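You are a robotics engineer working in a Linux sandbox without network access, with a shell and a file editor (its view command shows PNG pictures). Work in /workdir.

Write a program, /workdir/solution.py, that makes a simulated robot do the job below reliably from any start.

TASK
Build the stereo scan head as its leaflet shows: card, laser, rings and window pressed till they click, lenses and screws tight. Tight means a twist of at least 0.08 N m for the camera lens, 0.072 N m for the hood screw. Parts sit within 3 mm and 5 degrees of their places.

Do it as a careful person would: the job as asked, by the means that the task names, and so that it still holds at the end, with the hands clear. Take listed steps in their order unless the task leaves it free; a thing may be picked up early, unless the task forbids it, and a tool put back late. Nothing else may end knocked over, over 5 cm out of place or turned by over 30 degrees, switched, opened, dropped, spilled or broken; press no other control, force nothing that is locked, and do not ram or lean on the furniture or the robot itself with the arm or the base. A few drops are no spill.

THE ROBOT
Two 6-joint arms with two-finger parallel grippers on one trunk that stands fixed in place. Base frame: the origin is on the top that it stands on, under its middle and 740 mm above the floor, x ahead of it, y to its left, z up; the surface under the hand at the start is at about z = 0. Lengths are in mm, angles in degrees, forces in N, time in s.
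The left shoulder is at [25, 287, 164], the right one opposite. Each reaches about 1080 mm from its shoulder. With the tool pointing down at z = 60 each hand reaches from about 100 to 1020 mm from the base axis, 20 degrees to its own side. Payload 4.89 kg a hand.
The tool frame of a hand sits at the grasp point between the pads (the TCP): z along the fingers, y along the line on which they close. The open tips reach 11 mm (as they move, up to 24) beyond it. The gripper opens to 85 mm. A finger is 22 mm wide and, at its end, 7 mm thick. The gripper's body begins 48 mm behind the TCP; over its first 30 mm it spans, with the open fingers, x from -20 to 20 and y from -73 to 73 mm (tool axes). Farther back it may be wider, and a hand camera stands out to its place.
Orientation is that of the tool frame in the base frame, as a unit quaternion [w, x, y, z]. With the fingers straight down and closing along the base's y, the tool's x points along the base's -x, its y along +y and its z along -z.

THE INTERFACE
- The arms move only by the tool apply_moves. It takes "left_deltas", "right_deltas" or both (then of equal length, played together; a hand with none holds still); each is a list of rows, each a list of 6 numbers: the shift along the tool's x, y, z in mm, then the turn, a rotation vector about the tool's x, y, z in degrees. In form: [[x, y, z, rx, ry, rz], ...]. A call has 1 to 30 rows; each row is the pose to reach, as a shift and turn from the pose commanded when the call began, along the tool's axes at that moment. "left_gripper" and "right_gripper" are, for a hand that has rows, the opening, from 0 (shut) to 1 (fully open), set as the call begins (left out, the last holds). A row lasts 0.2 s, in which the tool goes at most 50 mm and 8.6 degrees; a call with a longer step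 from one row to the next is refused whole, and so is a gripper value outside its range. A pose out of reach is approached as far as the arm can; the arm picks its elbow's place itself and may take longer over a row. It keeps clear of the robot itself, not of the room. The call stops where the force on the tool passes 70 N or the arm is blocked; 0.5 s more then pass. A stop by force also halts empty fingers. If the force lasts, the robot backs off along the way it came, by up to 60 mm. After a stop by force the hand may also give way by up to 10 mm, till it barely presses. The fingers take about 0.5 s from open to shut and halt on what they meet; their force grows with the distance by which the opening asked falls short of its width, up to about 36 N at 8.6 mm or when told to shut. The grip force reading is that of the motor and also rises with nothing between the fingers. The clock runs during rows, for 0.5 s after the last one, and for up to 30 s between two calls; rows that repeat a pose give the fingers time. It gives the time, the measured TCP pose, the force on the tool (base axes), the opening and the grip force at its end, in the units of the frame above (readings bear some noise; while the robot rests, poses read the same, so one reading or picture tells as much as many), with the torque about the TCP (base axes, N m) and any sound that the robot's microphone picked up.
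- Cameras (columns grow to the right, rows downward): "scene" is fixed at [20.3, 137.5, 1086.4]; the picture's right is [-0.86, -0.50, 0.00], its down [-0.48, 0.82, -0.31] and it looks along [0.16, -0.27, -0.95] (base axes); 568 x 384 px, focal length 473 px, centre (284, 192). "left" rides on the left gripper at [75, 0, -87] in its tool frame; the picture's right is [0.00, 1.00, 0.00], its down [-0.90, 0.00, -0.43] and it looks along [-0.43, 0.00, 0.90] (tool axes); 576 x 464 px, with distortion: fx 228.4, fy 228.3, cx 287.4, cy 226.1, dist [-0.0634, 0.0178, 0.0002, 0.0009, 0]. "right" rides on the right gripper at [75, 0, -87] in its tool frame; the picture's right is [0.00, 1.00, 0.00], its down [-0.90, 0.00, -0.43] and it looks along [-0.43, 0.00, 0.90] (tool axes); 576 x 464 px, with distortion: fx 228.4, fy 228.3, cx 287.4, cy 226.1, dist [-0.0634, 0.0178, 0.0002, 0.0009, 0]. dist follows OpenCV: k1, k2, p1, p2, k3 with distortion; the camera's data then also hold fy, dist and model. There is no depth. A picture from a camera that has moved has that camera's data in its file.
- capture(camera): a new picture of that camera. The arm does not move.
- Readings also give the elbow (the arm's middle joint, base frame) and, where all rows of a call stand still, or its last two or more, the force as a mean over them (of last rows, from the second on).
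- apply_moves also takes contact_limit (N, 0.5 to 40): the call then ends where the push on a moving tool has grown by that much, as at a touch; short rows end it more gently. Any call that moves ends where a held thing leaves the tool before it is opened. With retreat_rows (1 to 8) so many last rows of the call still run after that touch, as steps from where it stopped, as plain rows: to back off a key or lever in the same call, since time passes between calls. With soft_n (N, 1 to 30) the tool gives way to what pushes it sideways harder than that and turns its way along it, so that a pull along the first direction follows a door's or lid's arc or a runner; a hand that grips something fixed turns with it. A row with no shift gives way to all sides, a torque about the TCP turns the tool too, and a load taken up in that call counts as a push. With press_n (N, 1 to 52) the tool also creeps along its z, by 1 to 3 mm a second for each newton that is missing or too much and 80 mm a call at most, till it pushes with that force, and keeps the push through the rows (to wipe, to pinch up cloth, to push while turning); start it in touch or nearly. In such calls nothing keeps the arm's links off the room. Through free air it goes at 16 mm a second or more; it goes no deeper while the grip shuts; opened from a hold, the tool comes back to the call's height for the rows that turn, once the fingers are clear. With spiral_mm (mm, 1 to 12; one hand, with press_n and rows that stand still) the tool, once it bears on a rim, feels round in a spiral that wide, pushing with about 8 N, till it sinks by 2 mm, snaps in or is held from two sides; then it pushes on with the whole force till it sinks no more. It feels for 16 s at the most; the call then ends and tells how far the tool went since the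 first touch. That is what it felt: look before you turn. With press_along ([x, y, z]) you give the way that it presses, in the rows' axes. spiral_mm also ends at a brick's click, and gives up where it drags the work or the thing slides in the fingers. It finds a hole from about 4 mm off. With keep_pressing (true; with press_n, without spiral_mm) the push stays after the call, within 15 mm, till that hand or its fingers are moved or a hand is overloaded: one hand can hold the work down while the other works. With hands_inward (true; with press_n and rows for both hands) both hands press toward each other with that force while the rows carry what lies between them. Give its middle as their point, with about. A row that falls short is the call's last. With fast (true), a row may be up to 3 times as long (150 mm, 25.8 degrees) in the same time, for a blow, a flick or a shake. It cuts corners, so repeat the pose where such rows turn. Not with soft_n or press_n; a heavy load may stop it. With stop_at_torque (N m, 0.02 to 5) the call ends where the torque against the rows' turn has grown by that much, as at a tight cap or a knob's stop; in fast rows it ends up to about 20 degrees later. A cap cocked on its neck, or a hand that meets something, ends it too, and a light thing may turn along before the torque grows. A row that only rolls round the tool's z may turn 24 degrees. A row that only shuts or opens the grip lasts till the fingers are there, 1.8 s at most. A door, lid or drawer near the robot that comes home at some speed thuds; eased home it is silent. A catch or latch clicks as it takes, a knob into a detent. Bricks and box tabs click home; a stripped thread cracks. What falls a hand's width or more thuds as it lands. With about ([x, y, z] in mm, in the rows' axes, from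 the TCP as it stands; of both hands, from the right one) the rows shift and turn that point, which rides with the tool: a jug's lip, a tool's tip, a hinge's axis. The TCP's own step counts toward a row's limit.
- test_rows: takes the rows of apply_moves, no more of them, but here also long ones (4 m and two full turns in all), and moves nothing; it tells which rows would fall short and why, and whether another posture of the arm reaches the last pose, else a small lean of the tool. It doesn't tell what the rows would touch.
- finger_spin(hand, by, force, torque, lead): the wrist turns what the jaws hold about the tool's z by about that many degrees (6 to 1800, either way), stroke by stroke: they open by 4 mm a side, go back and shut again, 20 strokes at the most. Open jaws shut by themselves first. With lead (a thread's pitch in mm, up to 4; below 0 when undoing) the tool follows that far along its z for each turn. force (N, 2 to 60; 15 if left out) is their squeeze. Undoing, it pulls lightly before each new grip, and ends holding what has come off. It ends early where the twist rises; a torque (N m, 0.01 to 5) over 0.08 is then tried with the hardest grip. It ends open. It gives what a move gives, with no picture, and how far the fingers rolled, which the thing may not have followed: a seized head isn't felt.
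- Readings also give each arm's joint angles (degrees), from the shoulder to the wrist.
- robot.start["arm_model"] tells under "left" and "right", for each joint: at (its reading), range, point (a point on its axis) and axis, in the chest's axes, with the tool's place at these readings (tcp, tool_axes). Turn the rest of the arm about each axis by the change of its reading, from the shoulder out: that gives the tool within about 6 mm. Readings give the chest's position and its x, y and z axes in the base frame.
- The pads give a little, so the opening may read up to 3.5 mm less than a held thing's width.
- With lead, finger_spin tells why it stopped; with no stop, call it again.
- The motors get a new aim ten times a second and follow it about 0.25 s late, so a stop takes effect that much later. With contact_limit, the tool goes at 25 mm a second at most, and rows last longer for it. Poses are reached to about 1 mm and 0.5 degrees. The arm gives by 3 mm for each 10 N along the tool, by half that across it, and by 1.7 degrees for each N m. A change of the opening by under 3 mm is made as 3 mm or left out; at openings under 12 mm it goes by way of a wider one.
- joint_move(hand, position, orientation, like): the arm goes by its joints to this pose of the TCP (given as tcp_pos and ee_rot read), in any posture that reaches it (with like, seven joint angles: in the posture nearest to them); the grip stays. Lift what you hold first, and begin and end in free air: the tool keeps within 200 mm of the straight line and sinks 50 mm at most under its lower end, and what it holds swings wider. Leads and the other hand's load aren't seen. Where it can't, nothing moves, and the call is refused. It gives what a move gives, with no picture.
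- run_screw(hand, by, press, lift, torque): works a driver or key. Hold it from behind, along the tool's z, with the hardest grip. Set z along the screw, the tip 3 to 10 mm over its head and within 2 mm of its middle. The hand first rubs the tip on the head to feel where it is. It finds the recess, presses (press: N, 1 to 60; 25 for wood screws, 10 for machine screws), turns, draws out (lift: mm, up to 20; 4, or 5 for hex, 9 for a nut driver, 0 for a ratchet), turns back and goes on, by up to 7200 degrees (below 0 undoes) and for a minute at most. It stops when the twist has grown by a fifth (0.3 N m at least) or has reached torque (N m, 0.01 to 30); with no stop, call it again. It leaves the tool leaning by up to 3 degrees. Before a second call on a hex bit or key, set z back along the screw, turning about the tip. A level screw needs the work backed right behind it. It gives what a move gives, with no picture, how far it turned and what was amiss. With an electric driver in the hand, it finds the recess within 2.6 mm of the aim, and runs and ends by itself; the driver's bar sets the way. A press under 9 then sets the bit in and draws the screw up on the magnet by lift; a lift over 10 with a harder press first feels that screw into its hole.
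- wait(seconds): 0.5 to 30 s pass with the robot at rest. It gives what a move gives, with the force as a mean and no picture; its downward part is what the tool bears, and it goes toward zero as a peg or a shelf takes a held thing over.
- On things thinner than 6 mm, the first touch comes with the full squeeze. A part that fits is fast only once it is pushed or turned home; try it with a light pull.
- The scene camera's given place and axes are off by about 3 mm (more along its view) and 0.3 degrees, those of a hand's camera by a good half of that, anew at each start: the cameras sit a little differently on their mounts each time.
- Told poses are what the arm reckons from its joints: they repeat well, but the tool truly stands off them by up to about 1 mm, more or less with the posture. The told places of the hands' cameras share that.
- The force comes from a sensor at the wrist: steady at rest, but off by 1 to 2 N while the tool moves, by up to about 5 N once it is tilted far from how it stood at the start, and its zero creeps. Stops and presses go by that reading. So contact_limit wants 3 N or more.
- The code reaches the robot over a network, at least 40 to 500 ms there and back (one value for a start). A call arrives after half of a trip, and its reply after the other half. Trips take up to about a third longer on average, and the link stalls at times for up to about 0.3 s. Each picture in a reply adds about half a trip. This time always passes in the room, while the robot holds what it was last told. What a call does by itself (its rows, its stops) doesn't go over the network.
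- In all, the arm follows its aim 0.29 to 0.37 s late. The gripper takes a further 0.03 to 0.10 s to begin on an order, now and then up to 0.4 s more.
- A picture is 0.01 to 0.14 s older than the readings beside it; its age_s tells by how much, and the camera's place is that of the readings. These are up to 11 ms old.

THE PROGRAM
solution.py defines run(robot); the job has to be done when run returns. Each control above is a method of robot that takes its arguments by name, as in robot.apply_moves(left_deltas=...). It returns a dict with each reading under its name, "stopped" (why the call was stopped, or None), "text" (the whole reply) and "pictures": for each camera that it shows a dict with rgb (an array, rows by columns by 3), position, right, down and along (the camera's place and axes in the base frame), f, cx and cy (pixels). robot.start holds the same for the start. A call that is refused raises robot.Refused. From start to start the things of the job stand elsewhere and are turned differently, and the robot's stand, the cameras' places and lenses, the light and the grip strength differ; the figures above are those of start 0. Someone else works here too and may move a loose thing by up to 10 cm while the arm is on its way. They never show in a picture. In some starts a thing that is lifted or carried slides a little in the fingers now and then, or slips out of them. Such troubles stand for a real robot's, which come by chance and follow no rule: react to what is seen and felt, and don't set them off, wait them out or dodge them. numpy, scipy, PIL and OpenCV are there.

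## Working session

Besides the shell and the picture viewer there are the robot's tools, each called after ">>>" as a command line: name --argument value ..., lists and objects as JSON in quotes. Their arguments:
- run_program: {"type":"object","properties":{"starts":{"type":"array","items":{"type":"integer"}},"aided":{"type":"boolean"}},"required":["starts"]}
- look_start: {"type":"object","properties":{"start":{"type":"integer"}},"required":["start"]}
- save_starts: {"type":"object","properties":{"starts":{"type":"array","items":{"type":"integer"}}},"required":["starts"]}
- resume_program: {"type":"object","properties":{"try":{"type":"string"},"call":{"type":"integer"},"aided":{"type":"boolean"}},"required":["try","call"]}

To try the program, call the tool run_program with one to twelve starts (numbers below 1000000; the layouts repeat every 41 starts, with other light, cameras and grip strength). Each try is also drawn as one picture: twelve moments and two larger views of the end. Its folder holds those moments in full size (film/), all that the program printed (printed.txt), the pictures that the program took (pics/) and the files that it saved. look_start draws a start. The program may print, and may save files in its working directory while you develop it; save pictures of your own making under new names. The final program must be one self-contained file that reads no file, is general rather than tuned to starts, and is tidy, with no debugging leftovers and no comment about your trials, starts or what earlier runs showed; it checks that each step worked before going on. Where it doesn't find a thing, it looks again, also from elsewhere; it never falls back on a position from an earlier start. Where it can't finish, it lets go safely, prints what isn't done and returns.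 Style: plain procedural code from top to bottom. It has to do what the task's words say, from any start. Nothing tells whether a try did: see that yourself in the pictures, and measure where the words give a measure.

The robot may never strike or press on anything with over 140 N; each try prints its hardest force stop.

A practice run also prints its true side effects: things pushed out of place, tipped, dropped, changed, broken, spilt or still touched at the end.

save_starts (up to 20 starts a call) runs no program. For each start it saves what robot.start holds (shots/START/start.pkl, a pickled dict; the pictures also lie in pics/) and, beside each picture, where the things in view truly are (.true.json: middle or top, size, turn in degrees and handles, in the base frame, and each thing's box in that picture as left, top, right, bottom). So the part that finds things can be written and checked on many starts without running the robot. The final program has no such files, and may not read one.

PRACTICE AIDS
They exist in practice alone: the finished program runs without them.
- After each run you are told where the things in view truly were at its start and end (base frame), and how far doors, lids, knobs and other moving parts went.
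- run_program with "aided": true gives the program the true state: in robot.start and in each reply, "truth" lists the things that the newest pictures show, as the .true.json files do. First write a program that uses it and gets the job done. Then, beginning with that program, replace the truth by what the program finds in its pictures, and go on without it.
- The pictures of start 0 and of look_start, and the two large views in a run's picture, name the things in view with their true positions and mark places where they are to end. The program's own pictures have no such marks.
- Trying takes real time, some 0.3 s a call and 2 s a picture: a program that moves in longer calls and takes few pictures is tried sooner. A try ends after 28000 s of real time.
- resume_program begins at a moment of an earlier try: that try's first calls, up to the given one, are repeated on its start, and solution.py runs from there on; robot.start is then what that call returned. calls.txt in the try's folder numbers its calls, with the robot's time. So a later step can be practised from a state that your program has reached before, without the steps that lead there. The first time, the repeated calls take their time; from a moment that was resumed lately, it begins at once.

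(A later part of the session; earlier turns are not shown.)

```bash
cd /workdir && cat src/j_fitting.py src/k_job.py
```

```text
# ---------------------------------------------------------------- fitting a part

# How far above its seat a part enters the head, and how far above it stops if it lands on the rim of its hole.
ENTRIES = {"card": (8, 8), "sink": (8, 8), "laser": (8, 8), "module": (8, 8), "hood": (42, 8), "screw": (22, 22),
           "lens": (18, 12), "ring": (30, 6), "window": (6, 6)}
CLICKING = ("card", "laser", "ring", "window")
TWIST = {"screw": {"torque": 0.08, "force": 60}, "lens": {"torque": 0.12}}     # with a reserve over what is asked
SCREW_PITCH = 0.7


def clicked(since):
    return any(word in line for line in heard[since:] for word in ("snap", "click"))


def press(robot, hand, force):
    """Push along the tool with this force, then ease off again. Returns how far down that took the tool."""
    before = tool(hand)[2, 3]
    play(robot, hand, [aim[hand]] * (10 if force > 12 else 5), press_n=force)
    aim[hand] = tool(hand)
    sunk = before - tool(hand)[2, 3]
    play(robot, hand, [aim[hand]] * (6 if force > 12 else 3), press_n=1.5)
    aim[hand] = tool(hand)
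    return sunk


def line_up(robot, hand, goals, rise, asides=(0,)):
    """Bring the hand over the first of the poses that goals() gives, and look at the head.

    Returns that pose as the picture has corrected it, or None if there is none.
    """
    goal = None
    for _ in range(4):
        poses = goals()
        near = [pose for pose in poses if goal is not None and np.abs(untwist(inverse(goal) @ pose)).max() < 6]
        if near or not poses:
            return near[0] if near else None
        goal = poses[0]
        hovers = [shift(z=rise) @ goal @ shift(y=aside) for aside in asides]
        travel(robot, hand, max(hovers, key=lambda hover: min(room(hand, [hover], opening(hand), held[hand]), 12)))
        see_head(robot, snap(robot, hand))
    raise Trouble("the head does not keep still")


def next_spot(tries, rim):
    """Where the hole most likely is (x, y in the tool's axes), after these tries: spot, landing, height."""
    spots = np.mgrid[-4:4.1:0.2, -3:3.1:0.2].reshape(2, -1).T
    odds = (1 + ((spots / (2.0, 1.5)) ** 2).sum(1)) ** -4.0
    for spot, landing, short in tries:
        aimed_at, hit = (np.exp(-(np.linalg.norm(spots - point, axis=1) / 0.6) ** 3) for point in (spot, landing))
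        odds *= (1 - 0.3 * aimed_at) * (1 + 9 * hit if short < rim - 2.5 else 1 - 0.9 * hit)
    return spots[odds.argmax()]


def feel_way_in(robot, hand, goal, kind):
    """Lower the part; where it lands on a rim, lift it and try beside that spot. Tells whether it went in."""
    rim, tries = ENTRIES[kind][1] - 0.5, []
    lag = (tool(hand)[:3, 3] - aim[hand][:3, 3]) * (1, 1, 0)
    for count in range(20):
        spot = next_spot(tries, rim)
        target = shift(*-lag) @ goal @ shift(*spot) @ turn(z=(0, 0.4, -0.4)[count % 3] * (count > 5))
        raised = shift(z=(ENTRIES[kind][1] + 2) * (count > 0)) @ aim[hand]
        beside = shift(z=raised[2, 3] - target[2, 3]) @ target
        play(robot, hand, [*straight(aim[hand], raised, 30), beside, beside,
                           *straight(beside, shift(z=-3) @ target, 11)], contact_limit=3.5)
        lag += 0.4 * (tool(hand)[:3, 3] - target[:3, 3] - lag) * (1, 1, 0)
        landing, short = (inverse(goal) @ tool(hand))[:2, 3], tool(hand)[2, 3] - goal[2, 3]
        note("touch", short)
        rim = max(rim, short)
        if short > 1.5 and kind not in TWIST:
            short -= press(robot, hand, 10)
        note("probe", spot, landing, short)
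        if short < {"screw": 16.5, "lens": 11}.get(kind, rim - 2):
            return True
        tries.append((spot, landing, short))
    return False


def insert(robot, hand, goal):
    """Take the part down into its seat, and press it home if it has to click."""
    thing, since = held[hand], len(heard)
    kind = thing["kind"]
    depth, rim = ENTRIES[kind]
    above = shift(z=depth + 16) @ goal
    if np.linalg.norm(tool(hand)[:3, 3] - above[:3, 3]) > 40:
        travel(robot, hand, shift(z=14) @ above)
    glide(robot, hand, above, 80, contact_limit=6)
    glide(robot, hand, shift(z=rim + 3) @ goal, 15, contact_limit=4)
    entered = feel_way_in(robot, hand, goal, kind)
    for force in (24, 32) if entered and kind in CLICKING else ():
        if not clicked(since):
            press(robot, hand, force)
            note("pressed", force, clicked(since), tool(hand)[2, 3] - goal[2, 3])
    if not clicked(since) and (kind in CLICKING or not entered):
        glide(robot, hand, shift(z=depth + 30) @ aim[hand], 30)
        thing["misfit"] = True
        raise Trouble(f"the {kind} does not go in")


def feel_top(robot, hand, pose, top, width=0.0):
    """Set the finger tips down under pose. Returns by how much what they touch is higher than top."""
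    level = frame((pose[0, 3], pose[1, 3], top + tip_reach(width)), pose[:3, :3])
    if aim[hand][2, 3] < level[2, 3] + 8:
        glide(robot, hand, shift(z=level[2, 3] + 12 - aim[hand][2, 3]) @ aim[hand], 40)
    glide(robot, hand, shift(z=16) @ level, 80)
    set_grip(robot, hand, width)
    glide(robot, hand, shift(z=-7) @ level, 9, contact_limit=3)
    note("top", tool(hand)[2, 3] - level[2, 3])
    return tool(hand)[2, 3] - level[2, 3]


def fit_part(robot, hand, seat):
    """Set the part in this hand into its seat and check that it sits there; a threaded one is only started."""
    thing = held[hand]
    kind = thing["kind"]
    goal = line_up(robot, hand, lambda: [pose for _, pose in fitting_poses(hand, kind, seat, thing["grasp"])],
                   ENTRIES[kind][0] + (38 if seat[2, 3] < DECK and kind != "hood" else 28),
                   (115, -115, 80, -80, 0) if kind == "hood" else (0,))
    if goal is None:
        return
    insert(robot, hand, goal)
    release(robot, hand, 7)
    glide(robot, hand, shift(z=8) @ aim[hand], 40)
    excess = 0.0
    if kind not in (*TWIST, "ring"):
        top = carry(head_pose() @ seat, (-8, 0, HOOD_TOP) if kind == "hood" else (0, 0, height_of(kind)))
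        excess = feel_top(robot, hand, frame(top, goal[:3, :3]), top[2])
    if excess > 1.5:
        excess -= press(robot, hand, 20)
    glide(robot, hand, shift(z=STAND_OFF) @ aim[hand])
    note("fitted", kind, excess)
    thing["pose"] = shift(z=max(excess, 0)) @ head_pose() @ seat
    if abs(excess) > 2.5:
        thing["misfit"] = True
        raise Trouble(f"the {kind} does not sit as it should")
    if kind in TWIST:
        thing.update(state="started", hand=hand, rounds=0)
    else:
        add_to_head(thing, seat)
        see_head(robot, snap(robot, hand))


# ---------------------------------------------------------------- screwing a part in with the fingers

def roll(robot, hand, pose, angle, pause=1, **options):
    """After a pause of so many rows, roll the tool about its z to this angle from pose."""
    start = untwist(inverse(pose) @ aim[hand])[5]
    angles = [start] * pause + list(np.linspace(start, angle, int(abs(angle - start) / 23.5) + 2)[1:])
    play(robot, hand, [pose @ turn(z=angle) for angle in angles], **options)


def stroke(robot, hand, pose, kind, start, by):
    """From this roll angle, turn the part on by so many degrees. Tells whether that met the twist asked."""
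    roll(robot, hand, pose, start)
    stop = take_in(robot.finger_spin(hand=hand, by=float(by), lead=0.01, **TWIST[kind]))["stopped"] or ""
    aim[hand] = pose @ turn(z=untwist(inverse(pose) @ tool(hand))[5])
    if np.linalg.norm(tool(hand)[:3, 3] - pose[:3, 3]) > 0.9:
        play(robot, hand, [aim[hand]])
    note("spin", stop, untwist(inverse(pose) @ tool(hand))) if stop else 0
    return "rose to the torque" in stop or any(float(twist) > 0.088 for twist in re.findall(r"([\d.]+) N m", stop))


def turn_screw(robot, hand, over, half, thing):
    """Spin a screw home with quick strokes, in which the pads slip at last, and try its twist.

    Returns whether it held the twist, and how far its head still stands off the hood.
    """
    top, roof = carry(thing["pose"], (0, 0, height_of("screw")))[2], head_pose()[2, 3] + ROOF
    excess, tight = feel_top(robot, hand, over, top), False
    if not -2.8 < excess < 7.5:
        return False, excess
    level = feel_top(robot, hand, over, roof, 16)
    pose = frame((*over[:2, 3], tool(hand)[2, 3] + 0.5), over[:3, :3])
    for _ in range(int((max(excess - level + 0.2, 0) / SCREW_PITCH * 360 + 480) / (2 * half))):
        roll(robot, hand, pose, -half, 2, **{hand + "_gripper": 0.2})
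        roll(robot, hand, pose, half, 2, **{hand + "_gripper": 0.0})
    set_grip(robot, hand, 16)
    for _ in range(5):
        tight = tight or stroke(robot, hand, pose, "screw", -half, 2 * half)
    return tight, feel_top(robot, hand, over, top) - level


def turn_lens(robot, hand, over, half, thing):
    """Turn a lens in till two strokes in a row meet the twist. Returns whether they did, and how high it stands."""
    glide(robot, hand, shift(z=22) @ over, 80)
    glide(robot, hand, over, 25, contact_limit=4)
    pose, firm = aim[hand] if tool(hand)[2, 3] > over[2, 3] + 3 else over, 0
    for _ in range(int(1500 / (2 * half)) + 3):
        firm = firm + 1 if stroke(robot, hand, pose, "lens", *((-20, 40) if firm else (-half, 2 * half))) else 0
        if firm == 2 or "hold nothing" in now["text"]:
            break
    return firm == 2, feel_top(robot, hand, over, carry(thing["pose"], (0, 0, height_of("lens")))[2])


def tighten(robot, thing, seat):
    """Screw a started part in, and check that it is tight and has gone right down."""
    kind = thing["kind"]
    hand = max(HANDS, key=lambda hand: min(turning_room(hand, kind, seat)[0], 30) + 8 * (hand == thing["hand"]))
    if turning_room(hand, kind, seat)[0] < 10:
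        raise Trouble(f"there is no room to turn the {kind}")
    set_grip(robot, hand, GRIPS[kind][1] + 9)
    over = line_up(robot, hand, lambda: [turning_room(hand, kind, seat)[1]], STAND_OFF)
    thing.update(pose=head_pose() @ seat, rounds=thing["rounds"] + 1)
    tight, excess = (turn_screw if kind == "screw" else turn_lens)(robot, hand, over, turning_room(hand, kind, seat)[0], thing)
    glide(robot, hand, shift(z=STAND_OFF) @ aim[hand])
    note("tightened", kind, tight, excess)
    if excess < -2.8:
        thing.update(state="loose", astray=True)
    elif excess > 2.2 and thing["rounds"] > 1:
        thing.update(state="loose", misfit=True, pose=shift(z=excess) @ thing["pose"])
    seated = -2.8 <= excess < (0.5 if kind == "screw" else 1.8)
    if not seated or not tight and thing["rounds"] < 3:
        raise Trouble(f"the {kind} is not tight")
    if not tight:
        print(f"the {kind} is turned as tight as the fingers can, but its twist could not be read")
    add_to_head(thing, seat)
    see_head(robot, snap(robot, hand))


# ---------------------------------------------------------------- the job

# The leaflet's steps after the chassis: each part and its seat, in the chassis's frame.
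STEPS = [("card", shift(0, SLOT_Y, LEDGE)), ("sink", shift(*SINK_AT, LEDGE)), ("laser", shift(*LASER_AT, LEDGE)),
         *[("module", shift(side * CAMERA_X, 0, LEDGE)) for side in (1, -1)], ("hood", shift(z=LEDGE)),
         *[("screw", shift(side * SCREW_X, 0, ROOF - 22)) for side in (1, -1)],
         *[("lens", shift(side * CAMERA_X, 0, 37.5)) for side in (1, -1)],
         *[("ring", shift(side * CAMERA_X, 0, ROOF)) for side in (1, -1)], ("window", shift(*LASER_AT, ROOF))]


def loose(kind):
    return [thing for thing in things if thing["kind"] == kind and thing["state"] == "loose"]


def within_reach(pose):
    """Whether each step could be done by some hand, were the chassis at this pose."""
    kept = things[:]
    things[:] = [thing for thing in standing() if thing["kind"] != "chassis"]
    things.append({"kind": "chassis", "state": "fitted", "rank": 0, "pose": pose})
    for rank, (kind, seat) in enumerate(STEPS, 1):
        things[:] = [thing for thing in things if thing["kind"] != kind or thing["state"] != "loose"]
        able = any(can_fit(hand, kind, seat) for hand in HANDS)
        able = able and (kind not in TWIST or max(turning_room(hand, kind, seat)[0] for hand in HANDS) >= 25)
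        things.append({"kind": kind, "state": "fitted", "rank": rank, "pose": pose @ seat})
        if not able:
            break
    things[:] = kept
    return able


def set_up_chassis(robot):
    """Do the next thing that leaves the chassis standing where the head can be built on it."""
    hand = next((hand for hand in HANDS if held[hand] is not None), None)
    if hand is not None:
        held[hand]["moved"] = True
        put_aside(robot, hand, within_reach)
    elif not loose("chassis"):
        take_stock(robot)
    else:
        chassis = loose("chassis")[0]
        if chassis.get("astray") or not look_closely(chassis, look_round(robot, chassis["pose"][:3, 3], 1)[0]):
            seek(robot, chassis)
        elif chassis.get("moved") or within_reach(chassis["pose"]) or not ways_to_take(chassis):
            add_to_head(chassis, shift())
        else:
            fetch(robot, chassis)


def advance(robot, kind, seat):
    """Do the next thing that brings a part of this kind into its seat."""
    hand = next((hand for hand in HANDS if held[hand] is not None), None)
    thing = held.get(hand) or next((thing for thing in things if thing["state"] == "started"), None)
    if thing is None and not loose(kind):
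        take_stock(robot)
    elif thing is None:
        merits = [max([way["merit"] for way in ways_to_take(thing, seat)], default=-99)
                  + 199 * bool(thing.get("misfit") or thing.get("astray")) for thing in loose(kind)]
        fetch(robot, loose(kind)[int(np.argmax(merits))], seat)
    elif hand is None:
        tighten(robot, thing, seat)
    elif not thing.get("misfit") and fitting_poses(hand, kind, seat, thing["grasp"]):
        fit_part(robot, hand, seat)
    elif not thing.get("misfit") and (poses := meeting(hand, seat)):
        hand_over(robot, hand, *poses)
    else:
        if not thing.get("misfit"):
            bench["misses"].append((hand, thing["grasp"]))
        put_aside(robot, hand, lambda pose: any(
            way["ready"] for way in ways_to_take(dict(thing, pose=pose, state="loose"), seat)))


def do_step(robot, kind, seat):
    """Work at one step till it is done, recovering from what goes wrong on the way. Tells whether it is."""
    done, troubles, bench["misses"] = len(fitted()), 0, []
    for _ in range(36):
        try:
            if troubles >= 3 and not any(held.values()):
                troubles = 0
                take_stock(robot)
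            elif kind == "chassis":
                set_up_chassis(robot)
            else:
                advance(robot, kind, seat)
        except (Trouble, robot.Refused) as trouble:
            troubles += 1
            print(f"{trouble}; trying again")
            note("TROUBLE", trouble)
        if len(fitted()) > done:
            return True
    return False


def start_up(robot):
    """Raise both hands, and count the far side of the bench as taken till it has been seen."""
    take_in(robot.start)
    bench["fixtures"] = [(np.eye(4), [block(400, 2000, 0, 265, x=720)])]
    for hand in HANDS:
        aim[hand] = tool(hand)
        glide(robot, hand, shift(z=max(345 - aim[hand][2, 3], 1)) @ aim[hand])


def clear_hands(robot):
    """Put down whatever is still held and take both hands out of the way."""
    for hand in HANDS:
        try:
            if held[hand] is not None:
                put_aside(robot, hand)
            park(robot, hand)
        except (Trouble, robot.Refused) as trouble:
            print(trouble)


def run(robot):
    start_up(robot)
    steps = [("chassis", shift()), *STEPS]
    while steps and do_step(robot, *steps[0]):
        print(f"{steps.pop(0)[0]}: done")
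    clear_hands(robot)
    print("not done: " + ", ".join(kind for kind, _ in steps) if steps else "The scan head is built.")
```

```bash
cd /workdir && cat src/e_finding.py src/f_clutter.py src/g_survey.py
```

```text
# ---------------------------------------------------------------- finding things by shape and colour

COLOURS = ("red", "copper", "yellow", "blue", "green", "dark", "hole", "grey", "slate", "steel", "metal", "light", "open")


def ramp(value, low, high):
    return np.clip((value - low) / (high - low), 0, 1)


def colours_of(shot):
    """How well each pixel fits each of COLOURS (0 to 1)."""
    if "colours" not in shot:
        red, green, blue, coolness = cv2.split(shot["layers"][:LOWEST_ROW] / FULL["int16"])
        light, top = (red + green + blue) / 3, np.maximum(np.maximum(red, green), blue) + 0.08
        warm, sallow, cool = (red - green) / top, (green - blue) / top, (blue - red) / top
        hues = [ramp(warm, 0.25, 0.4) * ramp(sallow, 0.18, 0.08), ramp(warm, 0.14, 0.24) * ramp(sallow, 0.06, 0.15),
                ramp(sallow, 0.2, 0.35) * ramp(warm, 0.32, 0.2) * ramp(cool, -0.15, -0.3), ramp(cool, 0.33, 0.48),
                ramp(warm, -0.12, -0.27) * ramp(sallow, 0.02, 0.13)]
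        plain = 1 - np.maximum.reduce(hues)
        around = cv2.blur(cv2.morphologyEx(cv2.blur(coolness, (3, 3)), cv2.MORPH_OPEN, np.ones((21, 21))), (9, 9))
        steel = ramp(coolness - np.maximum(around, -0.04), 0.025, 0.09) * ramp(light, 0.15, 0.3)
        tones = [ramp(light, 0.45, 0.3) * plain, ramp(light, 0.65, 0.4),
                 ramp(light, 0.1, 0.2) * ramp(light, 0.9, 0.78) * ramp(cool, -0.01, 0.06) * plain,
                 ramp(coolness, 0.05, 0.11) * ramp(light, 0.2, 0.3) * plain,
                 steel * plain, ramp(light, 0.25, 0.45) * plain, ramp(light, 0.55, 0.72) * plain,
                 ramp(light, 0.25, 0.45) * np.maximum(ramp(cool, 0.08, 0.03), ramp(light, 0.8, 0.9)) * (1 - hues[1])]
        shot["colours"] = [np.uint8(255 * fit + 0.5) for fit in hues + tones]
    return shot["colours"]


def swatches(model):
    """Points on and round a thing that tell it in a picture: place, normal, colour and group.

    The groups below zero form a halo just outside the body, where the bench should show.
    """
    if "swatches" not in model:
        solids = model["solids"]
        low = np.min([solid["middle"] - solid["half"] for solid in solids], 0) - 6
        high = np.max([solid["middle"] + solid["half"] for solid in solids], 0) + 6
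        cloud = np.random.default_rng(0).uniform(low, high, (60000, 3))

        def depth(points):
            return np.min([distance_to(solid, points) for solid in solids], 0)

        cloud = cloud[(np.abs(depth(cloud) - 3) < 3) & (cloud[:, 2] > model.get("sunk", -9))]
        normals = unit(np.stack([depth(cloud + 0.01 * axis) - depth(cloud) for axis in np.eye(3)], 1))
        skin = cloud - depth(cloud)[:, None] * normals
        group = np.argmin([distance_to(solid, cloud) for solid in solids], 0)
        names = np.array([str(solid["colour"]) for solid in solids], "U8")[group]
        names[(np.abs(normals[:, 2]) > 0.01) & (np.abs(normals[:, 2]) < 0.99)] = "None"
        for index, mark in enumerate(model.get("marks", ())):
            inside = distance_to(dict(mark, half=mark["half"] + (0, 0, 99)), skin)
            level = (normals[:, 2] > 0.9) & (np.abs(skin[:, 2] - mark["middle"][2] - mark["half"][2]) < 0.5)
            names[level & (inside < 1)] = "None"
            well = level & (inside < -0.4 * mark["half"][0])
            names[well], group[well] = mark["colour"], len(solids) + index
        rows = []
        for index in np.unique(group):
            mine = np.flatnonzero((group == index) & np.isin(names, COLOURS))[:60 if index < len(solids) else 12]
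            rows.append(np.c_[skin[mine] - 0.8 * normals[mine], normals[mine],
                              [COLOURS.index(name) for name in names[mine]], [index] * len(mine)])
        if model["body"]:
            sides = np.c_[normals, -normals].argmax(1)
            for side in range(6):
                mine = np.flatnonzero(sides == side)[:24]
                rows.append(np.c_[skin[mine] + 3.5 * normals[mine], normals[mine],
                                  [COLOURS.index(model["body"])] * len(mine), [-1 - side] * len(mine)])
        model["swatches"] = np.vstack(rows)
    return model["swatches"]


def likeness(model, poses, shots, strictness=2.0):
    """How well the pictures show the thing in each of these poses (0 to 1).

    The higher the strictness, the more a single patch of the wrong colour counts.
    """
    marks, poses = swatches(model), np.asarray(poses)
    colour, group = marks[:, 6].astype(int), marks[:, 7].astype(int)
    members, halo = (group[:, None] == np.unique(group)).astype(float), group < 0
    points = marks[:, :3] @ np.swapaxes(poses[:, :3, :3], 1, 2) + poses[:, None, :3, 3]
    normals = marks[:, 3:6] @ np.swapaxes(poses[:, :3, :3], 1, 2)
    found, seen = 0.0, 0.0
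    for shot in shots:
        facing = (unit(camera(shot)[:3, 3] - points) * normals).sum(-1)
        pixels = project(shot, points)
        weight = np.where(halo, ramp(np.abs(facing), 0.45, 0.25), ramp(facing, 0.15, 0.6))
        weight *= sample(unhidden(shot), pixels)
        fits = np.empty(weight.shape)
        for index in np.unique(colour):
            fits[:, colour == index] = sample(colours_of(shot)[index], pixels[:, colour == index])
        if halo.any():
            fits[:, halo] = (1 - fits[:, halo]) * (0.5 + 0.5 * sample(colours_of(shot)[-1], pixels[:, halo]))
        found += (weight * fits) @ members
        seen += weight @ members
    say = np.minimum(seen / (3 * len(shots)), 1)
    badness = (say * (0.1 + 0.9 * found / (seen + 1e-6)) ** -strictness).sum(1) / (say.sum(1) + 1e-6)
    return ramp(say.sum(1), 0.5, 2) / (badness + 1e-6) ** (1 / strictness)


def best_shots(shots, point, count=4, aslant=0.0):
    """The pictures of one hand that show this point nearest, from about that far (mm) off its plumb line."""
    merit = []
    for shot in shots:
        way = camera(shot)[:3, 3] - point
        seen = sample(unhidden(shot), project(shot, np.array([[point]])))[0, 0]
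        merit.append(seen / np.hypot(1.5 * (np.hypot(*way[:2]) - aslant), way[2]))
    hand = shots[int(np.argmax(merit))]["hand"]
    ranked = [i for i in np.argsort(merit)[::-1] if merit[i] > 0.62 * max(merit) > 0]
    return [shots[i] for i in ranked if shots[i]["hand"] == hand][:count]


def blobs(shots, colour, height, radius, zone):
    """Middles of the blobs of that colour and size in the zone (x0, x1, y0, y1), the clearest first."""
    step = 1.5 if radius < 8 else 2.0
    grid = np.mgrid[zone[0]:zone[1]:step, zone[2]:zone[3]:step, height:height + 0.5][..., 0].transpose(1, 2, 0)
    found, seen = 0.0, 1e-4
    for shot in shots:
        pixels = project(shot, grid)
        weight = sample(unhidden(shot), pixels) * unit(camera(shot)[:3, 3] - grid)[..., 2] ** 6
        found, seen = found + weight * sample(colours_of(shot)[COLOURS.index(colour)], pixels), seen + weight
    plan_view = np.float32(found / seen)
    inner, outer = (cv2.GaussianBlur(plan_view, (0, 0), share * radius / step) for share in (0.7, 1.5))
    peaks = (inner - outer == cv2.dilate(inner - outer, np.ones((int(2 * radius / step) + 1,) * 2))) & (inner - outer > 0.04)
    return grid[peaks][np.argsort((outer - inner)[peaks])]


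def at_rest(places, rest):
    """Poses of a thing that lies in this way at these places (x, y, yaw)."""
    cosine, sine = np.cos(np.radians(places[:, 2])), np.sin(np.radians(places[:, 2]))
    ground = np.tile(np.eye(4), (len(places), 1, 1))
    ground[:, 0, 0], ground[:, 0, 1], ground[:, 1, 0], ground[:, 1, 1] = cosine, -sine, sine, cosine
    ground[:, :2, 3] = places[:, :2]
    return ground @ rest


def climb(model, rest, place, shots, steps, turning):
    """The pose near place (x, y, yaw) in which the thing is most like its pictures."""
    swing = np.degrees(1 / max(np.abs(swatches(model)[:, :3] - middle_of(model)).max(), 10))
    moves = np.array(list(itertools.product((0, -1, 1), (0, -1, 1), (0, -swing, swing) if turning else (0,))))
    for step in steps:
        for _ in range(5):
            scores = likeness(model, at_rest(place + step * moves, rest), shots, 0.3)
            place = place + step * moves[scores.argmax()]
            if scores.argmax() == 0:
                break
    return at_rest(place[None], rest)[0], scores.max()


def judge(model, pose, shots, screens=(), reaches=(6, 4, 2.5, 2)):
    """Refine the pose of a thing at rest by its edges, and score how well it fits (0 to 1)."""
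    centre = carry(pose, middle_of(model))
    turning = model.get("period") != 0 or abs(pose[2, 2]) < 0.9
    refined, share, count = fit(model, pose, shots, (3, 3, 0, 0, 0, 6 * turning), shift(*centre), reaches, screens)
    alike = likeness(model, [refined], shots)[0]
    weight = model.get("by edges", 0.5)
    return {"pose": refined, "alike": alike, "share": share, "score": alike ** (1 - weight) * share ** weight}


def sightings(kind, shots, zone, rests, others=()):
    """Where the pictures seem to show a thing of this kind, apart from the others; the best first."""
    model, found = MODELS[kind], []
    colour, height, radius, *span = model["key"]
    spots = [spot for spot in blobs(shots, colour, height, radius, zone) if not covered(spot[None], others)][:20]
    seeds = [(spot, None) for spot in spots]
    if span:
        seeds = [((a + b) / 2, heading(a - b)) for a, b in itertools.permutations(spots, 2)
                 if abs(np.linalg.norm(a - b) - span[0]) < 12]
    spread = np.linspace(-1, 1, 3 if span or radius < 30 else 7) * max(radius / 2.5, 3)
    for (spot, bearing), rest in itertools.product(seeds, rests):
        views = best_shots(shots, spot, *model.get("views", (3,)))
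        period = model.get("period", 360) if abs(rest[2, 2]) > 0.9 else 360
        yaws = [bearing] if span else np.arange(0, max(period, 1), 18 if radius < 30 else 10)
        places = np.array(list(itertools.product(spot[0] + spread, spot[1] + spread, yaws)))
        scores = likeness(model, at_rest(places, rest), views, 0.3).reshape(-1, len(yaws)) if views else np.zeros((1, 1))
        by_yaw = scores.max(0)
        peaks = np.flatnonzero((by_yaw >= np.maximum(np.roll(by_yaw, 1), np.roll(by_yaw, -1))) & (by_yaw > 0.3))
        for index in peaks[np.argsort(-by_yaw[peaks])][:4]:
            start = places[scores[:, index].argmax() * len(yaws) + index]
            pose, alike = climb(model, rest, start, views, (3.0, 1.0), period > 0)
            if alike > 0.5:
                sighting = judge(model, pose, views, screens_of(others))
                if 0.4 < sighting["score"] < 0.7:
                    again = judge(model, sighting["pose"], views, screens_of(others), (8, 5, 3, 2))
                    sighting = max(sighting, again, key=lambda result: result["score"])
                found.append(dict(sighting, kind=kind, state="loose"))
    return sorted(found, key=lambda sighting: -sighting["score"])


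def screens_of(others):
    return [(pose_of(thing), MODELS[thing["kind"]]["solids"]) for thing in others]


def covered(points, others):
    """Whether one of the points lies within the outline of one of these things, seen from above."""
    column = np.vstack([points * (1, 1, 0) + height * UP for height in (4, 9, 15, 25)])
    return any(distance_to(solid, carry(inverse(pose), column)).min() < 2.5
               for pose, solids in screens_of(others) for solid in solids)


def ribbing(pose, shot):
    """How strongly the top of the heat sink is striped along its x, and along its y."""
    grid = np.mgrid[-10:10:0.4, -10:10:0.4, 34:35][..., 0].transpose(1, 2, 0)
    face = sample(shot["layers"], project(shot, carry(pose, grid)))[..., :3].sum(2)
    return [np.abs(np.diff(face.mean(axis))).mean() for axis in (0, 1)]


# ---------------------------------------------------------------- everything else on the bench

CELL, CORNER, CELLS = 6.0, np.array([-150.0, -960.0, 0.0]), (180, 320, 70)


def depth_points(first, second):
    """Points on textured surfaces above the bench, from two pictures taken side by side."""
    baseline = camera(second)[:3, 3] - camera(first)[:3, 3]
    if baseline @ camera(first)[:3, 0] < 0:
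        return depth_points(second, first)
    right = unit(baseline)
    down = unit(np.cross(camera(first)[:3, 2], right))
    rows, columns = np.mgrid[-235:125, -390:310]
    ways = np.stack([columns / 228, rows / 228, np.ones(rows.shape)], -1) @ [right, down, np.cross(right, down)]
    views, usable = [], []
    for shot in (first, second):
        pixels = project(shot, camera(shot)[:3, 3] + 100 * ways)
        views.append(np.uint8(np.clip(200 * sample(shot["layers"], pixels)[..., :3], 0, 255)))
        usable.append(cv2.erode(sample(unhidden(shot), pixels), np.ones((7, 7))) > 0.5)
    matcher = cv2.StereoSGBM_create(0, 80, 5, 500, 2400, 1, 31, 12, 60, 1)
    disparity = matcher.compute(*views) / 16
    partner = np.take_along_axis(usable[1], np.clip(columns + 390 - disparity.astype(int), 0, 699), 1)
    texture = np.abs(cv2.Sobel(views[0], cv2.CV_32F, 1, 0)).max(2) > 40
    good = usable[0] & partner & texture & (disparity > 14)
    points = camera(first)[:3, 3] + ways[good] * (228 * np.linalg.norm(baseline) / disparity[good, None])
    points = points[points[:, 2] > 13]
    for centres, radii in first["arms"]:
        for centre, radius in zip(centres[0], radii):
            points = points[np.linalg.norm(points - centre, axis=1) > radius + 25]
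    return points


def map_clutter():
    """Turn the points that belong to no known thing into a field of distances."""
    points = bench["points"]
    for pose, solids in screens_of(standing()) + [(np.eye(4), TRUNK)]:
        for solid in solids:
            points = points[distance_to(solid, carry(inverse(pose), points)) > 14]
    bench["points"] = points
    cells = np.floor((points - CORNER) / CELL).astype(int)
    counts = np.zeros(CELLS, np.float32)
    np.add.at(counts, tuple(cells[((cells >= 0) & (cells < CELLS)).all(1)].T), 1)
    firm = (counts > 0) & (ndimage.uniform_filter(counts, 3) > 0.9)
    patches = ndimage.label(firm.any(2), np.ones((3, 3)))[0]
    area, tall = (np.bincount(patches.ravel(), firm[..., low:].any(2).ravel()) for low in (0, 8))
    firm &= ((area > 30) | (tall > 2))[patches][..., None]      # small low patches are mismatched shadows
    squares = np.stack([cv2.distanceTransform(np.uint8(~firm[..., level:].any(2)), cv2.DIST_L2, 0).clip(0, 40) ** 2
                        for level in range(CELLS[2])])
    for level in range(CELLS[2] - 1, 0, -1):
        squares[level] = (squares[:level + 1] + np.arange(level, -1, -1, np.float32)[:, None, None] ** 2).min(0)
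    bench["clutter"] = np.moveaxis(CELL * (np.sqrt(squares) - 0.5), 0, 2)


def clutter_distance(points):
    cells = np.moveaxis((points - CORNER) / CELL - 0.5, -1, 0)
    return ndimage.map_coordinates(bench["clutter"], cells, order=1, mode="constant", cval=200)


# ---------------------------------------------------------------- taking stock

BENCH, MIDDLE = (-40, 660, -560, 360), np.array([320.0, -80.0, 0.0])
EASIEST_FIRST = "chassis hood holder driver card module laser window ring lens sink screw".split()
# Where each hand's camera looks the bench over: x, y, z and its lean towards the far side.
OUTLOOKS = {"left": [(290, 150, 390, 35), (380, 200, 300, 0), (380, 0, 300, 0), (240, 0, 300, 0),
                     (110, 0, 300, 0), (100, 200, 300, 0), (240, 200, 300, 0)],
            "right": [(290, -300, 390, 35), (380, -380, 300, 0), (380, -190, 300, 0), (240, -190, 300, 0),
                      (100, -190, 300, 0), (240, -380, 300, 0)]}


def survey(robot, scatter):
    """Pairs of pictures from all over the bench, taken up to scatter (mm) beside the outlooks."""
    pairs = []
    for hand in HANDS:
        set_grip(robot, hand, 9)
        for x, y, z, lean in OUTLOOKS[hand]:
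            first = fingers_down((x, y, z) + chance.uniform(-scatter, scatter, 3) * (1, 1, 0), 0) @ turn(y=-lean) @ shift(-75, 0, 87)
            second = first @ shift(y=45 if hand == "right" else -45)
            if room(hand, [first, second], 9) > 10:
                travel(robot, hand, first)
                pairs.append([snap(robot, hand)])
                glide(robot, hand, second, 200)
                pairs[-1].append(snap(robot, hand))
        park(robot, hand)
    return pairs


def viewpoints(hand, point, height, count):
    """Free poses that show the point to the hand's camera, from headings as far apart as may be."""
    poses = [fingers_down((point[0], point[1], height), yaw) @ shift(x=-30) for yaw in range(-180, 180, 20)]
    poses = [pose for pose in poses if room(hand, [pose], opening(hand), held[hand]) > 15]
    poses.sort(key=lambda pose: solve_arm(hand, pose)[5])
    if len(poses) > count:
        poses = [poses[int((i + 0.5) * len(poses) / count)] for i in range(count)]
    return poses[::-1] if joints(hand)[5] > 0 else poses


def calibrate(robot, hand, targets, shots):
    """Find how the camera sits on its mount, by looking at one thing from all sides."""
    for target in targets:
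        poses = viewpoints(hand, target["pose"][:3, 3], 95, 4)
        if len(poses) < 4 or np.ptp([solve_arm(hand, pose)[5] for pose in poses]) < 120:
            continue
        views = best_shots([shot for shot in shots if shot["hand"] == hand], target["pose"][:3, 3], 3)
        for pose in poses:
            travel(robot, hand, pose)
            views.append(snap(robot, hand))
        _, share, _ = fit(MODELS[target["kind"]], target["pose"], views, (4, 4, 0, 0, 0, 2),
                          reaches=(10, 7, 4, 3, 2, 2), calibrate=True)
        note("calibrated", hand, target["kind"], round(share, 2), untwist(mount[hand]))
        if share > 0.45:
            return
        mount[hand] = np.eye(4)


def rests_of(kind):
    """The ways in which a thing may be lying: only one that has been dropped or put down is not as usual."""
    return MODELS[kind]["rests"][:None if kind in bench["upset"] else 1]


def recognise(kind, shots, zone, doubt=0.0):
    """Add the things of this kind that the pictures show and that are not yet accounted for."""
    model, others = MODELS[kind], standing()
    found = sightings(kind, shots, zone, rests_of(kind), others)
    if kind == "card":
        found = [sighting for sighting in found if sighting["pose"][2, 2] < 0.9] + cards_in_holder(shots)
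    for sighting in found:
        spots = carry(sighting["pose"], balls_of(model)[:, :3])
        if sighting["pose"][2, 2] != model["rests"][0][2, 2]:
            sighting["score"] *= 0.93
        if clutter_distance(spots * (1, 1, 0) + 78 * UP).min() < 12:
            sighting["score"] *= 0.6
        sighting["score"] *= 0.87 ** sum(name == kind and np.linalg.norm(spots.mean(0) - spot) < 18
                                         for name, spot in bench["mirages"])
    for sighting in sorted(found, key=lambda sighting: -sighting["score"]):
        wanted = model["count"] > sum(thing["kind"] == kind for thing in things)
        beside = [other for other in standing() if (kind, other["kind"]) != ("card", "holder")]
        if wanted and sighting["score"] > model.get("sure", 0.6) - doubt and not covered(core_of(sighting), beside):
            note("found", kind, sighting["score"], sighting["pose"][:3, 3], sighting["pose"][:3, 2])
            things.append(sighting)


def core_of(thing):
    """Points along the middle of a thing."""
    model = MODELS[thing["kind"]]
    return carry(thing["pose"], (balls_of(model)[:, :3] + middle_of(model)) / 2)


def cards_in_holder(shots):
    """The ways in which the card may stand in the holder's slot, with their scores."""
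    found = []
    for holder in [thing for thing in things if thing["kind"] == "holder"]:
        views = best_shots(shots, holder["pose"][:3, 3], *MODELS["card"]["views"])
        for first, second in itertools.product((0, 180), repeat=2) if views else ():
            pose = holder["pose"] @ turn(z=first) @ shift(0, -24.6, 4) @ turn(z=second)
            sighting = judge(MODELS["card"], pose, views, screens_of([holder]))
            found.append(dict(sighting, kind="card", state="loose", pose=pose, holder=holder))
    return found


def take_stock(robot):
    """Look the whole bench over: find the head, the loose things and whatever else stands about."""
    first_time = bench["clutter"] is None
    pairs = survey(robot, 0 if first_time else 45)
    shots = [shot for pair in pairs for shot in pair if shot["tool"][2, 2] < -0.95]
    things[:] = [thing for thing in things if thing["state"] != "loose" or thing.get("misfit") and not thing.get("astray")]
    bench.update(points=np.vstack([depth_points(*pair) for pair in pairs]), fixtures=[])
    if first_time:
        map_clutter()
        targets = []
        for kind in ("chassis", "ring"):
            found = sightings(kind, shots[::2], BENCH, MODELS[kind]["rests"][:1])
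            targets += sorted(found, key=lambda sighting: -sighting["share"])[:MODELS[kind]["count"]]
        for hand in HANDS:
            calibrate(robot, hand, [target for target in targets if target["share"] > 0.4], shots)
        bench["points"] = np.vstack([depth_points(*pair) for pair in pairs])
    elif fitted():
        find_head(best_shots(shots, head_pose()[:3, 3], 6))
    map_clutter()
    for doubt, kind in itertools.product((0.0, 0.13), EASIEST_FIRST):
        if MODELS[kind]["count"] > sum(thing["kind"] == kind for thing in things):
            recognise(kind, shots, BENCH, doubt)
    map_clutter()


def look_round(robot, point, count=3):
    """Pictures of the bench round a point, by the hand that gets the better views of it."""
    options = []
    for hand, pull in itertools.product(HANDS, (0.0, 0.25, 0.5)):
        poses = viewpoints(hand, point + pull * (MIDDLE - point), 170, count)
        merit = len(poses) - 4 * pull - 0.8 * (held[hand] is not None) - np.linalg.norm(tool(hand)[:3, 3] - point) / 2000
        options.append((merit, hand, poses))
    _, hand, poses = max(options, key=lambda option: option[0])
    if held[hand] is None:
        set_grip(robot, hand, 9)
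    shots = []
    for pose in poses:
        travel(robot, hand, pose)
        shots.append(snap(robot, hand))
    return shots


def seek(robot, thing):
    """A thing is not where it was: look for it round its last place."""
    kind, point = thing["kind"], carry(thing["pose"], middle_of(MODELS[thing["kind"]]))
    shots = look_round(robot, point * (1, 1, 0))
    forget(thing)
    if fitted() and np.linalg.norm(head_pose()[:3, 3] - point) < 200:
        track_head(shots)
    zone = (point[0] - 240, point[0] + 240, point[1] - 240, point[1] + 240)
    if kind == "card":
        things[:] = [other for other in things if other["kind"] != "holder"]
        recognise("holder", shots, zone)
    recognise(kind, shots, zone)
    map_clutter()


# ---------------------------------------------------------------- keeping track of the head

EDGED = ("chassis", "sink", "laser", "module", "hood", "ring")     # the parts whose edges mark the head


def fitted():
    return sorted([thing for thing in things if thing["state"] == "fitted"], key=lambda thing: thing["rank"])


def head_pose():
    return fitted()[0]["pose"]


def add_to_head(thing, seat):
    """Count the thing as part of the head, and rebuild the model of what the head looks like."""
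    thing.update(pose=head_pose() @ seat if fitted() else thing["pose"], rank=thing.get("rank", len(fitted())))
    thing.update(state="fitted", seat=seat)
    parts, kinds = fitted(), [part["kind"] for part in fitted()]
    model = {"solids": [], "marks": [], "body": None if "hood" in kinds else "grey"}
    for part in parts[kinds.index("hood") if "hood" in kinds else 0:]:
        place = part["seat"][:3, 3]
        model["marks"] = [mark for mark in model["marks"] if np.linalg.norm((mark["middle"] - place)[:2]) > 1]
        for key in ("solids", "marks"):
            model[key] += [dict(solid, middle=solid["middle"] + place, edged=solid["edged"] and part["kind"] in EDGED)
                           for solid in MODELS[part["kind"]].get(key, ())]
    if "hood" in kinds:
        model["solids"][0] = block(234, 58, 0, LEDGE + HOOD_TOP, "light", corner=2)
    MODELS["head"] = model


def track_head(shots, guesses=()):
    """Follow the head by its edges, from its last pose or the guesses. Tells whether it was there."""
    results = []
    for guess in [head_pose(), *guesses]:
        pose, share, count = fit(MODELS["head"], guess, shots, (3, 3, 0, 0, 0, 2), reaches=(7, 4, 2.5, 2),
                                 screens=shots[0]["load"] if len(shots) == 1 else ())
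        results.append((share * (count > 60) + 0.06 * (not results), pose))
        if results[-1][0] > 0.9:
            break
    share, pose = max(results, key=lambda result: result[0])
    note("head", share, len(results), count, untwist(inverse(head_pose()) @ pose))
    if share > 0.6:
        for part in fitted():
            part["pose"] = pose @ part["seat"]
    return share > 0.6


def find_head(shots):
    """Search the pictures for the head, within a hand's length of its last pose."""
    model, (x, y), yaw = MODELS["head"], head_pose()[:2, 3], heading(head_pose()[:3, 0])
    offsets, best = np.arange(-110, 111, 10), []
    for swing in range(-64, 65, 8):
        places = np.array(list(itertools.product(x + offsets, y + offsets, [yaw + swing])))
        scores = likeness(model, at_rest(places, shift()), shots[:3], 0.3)
        best.append((scores.max(), *places[scores.argmax()]))
    guesses = [climb(model, shift(), np.array(place[1:]), shots[:3], (3.0, 1.0), True)[0] for place in sorted(best)[-4:]]
    return track_head(shots, [guess @ shift(x=along) for guess in guesses[::-1] for along in (0, -6, 6)])


def see_head(robot, shot):
    """Update the head's pose from this picture; if it is not there, look for it."""
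    nearby = [head_pose() @ shift(x, y) for x, y in ((5, 0), (-5, 0), (0, 6), (0, -6), (11, 0), (-11, 0))]
    if not track_head([shot], nearby):
        if not find_head(look_round(robot, head_pose()[:3, 3])):
            raise Trouble("the head is not where it was")
        map_clutter()
```

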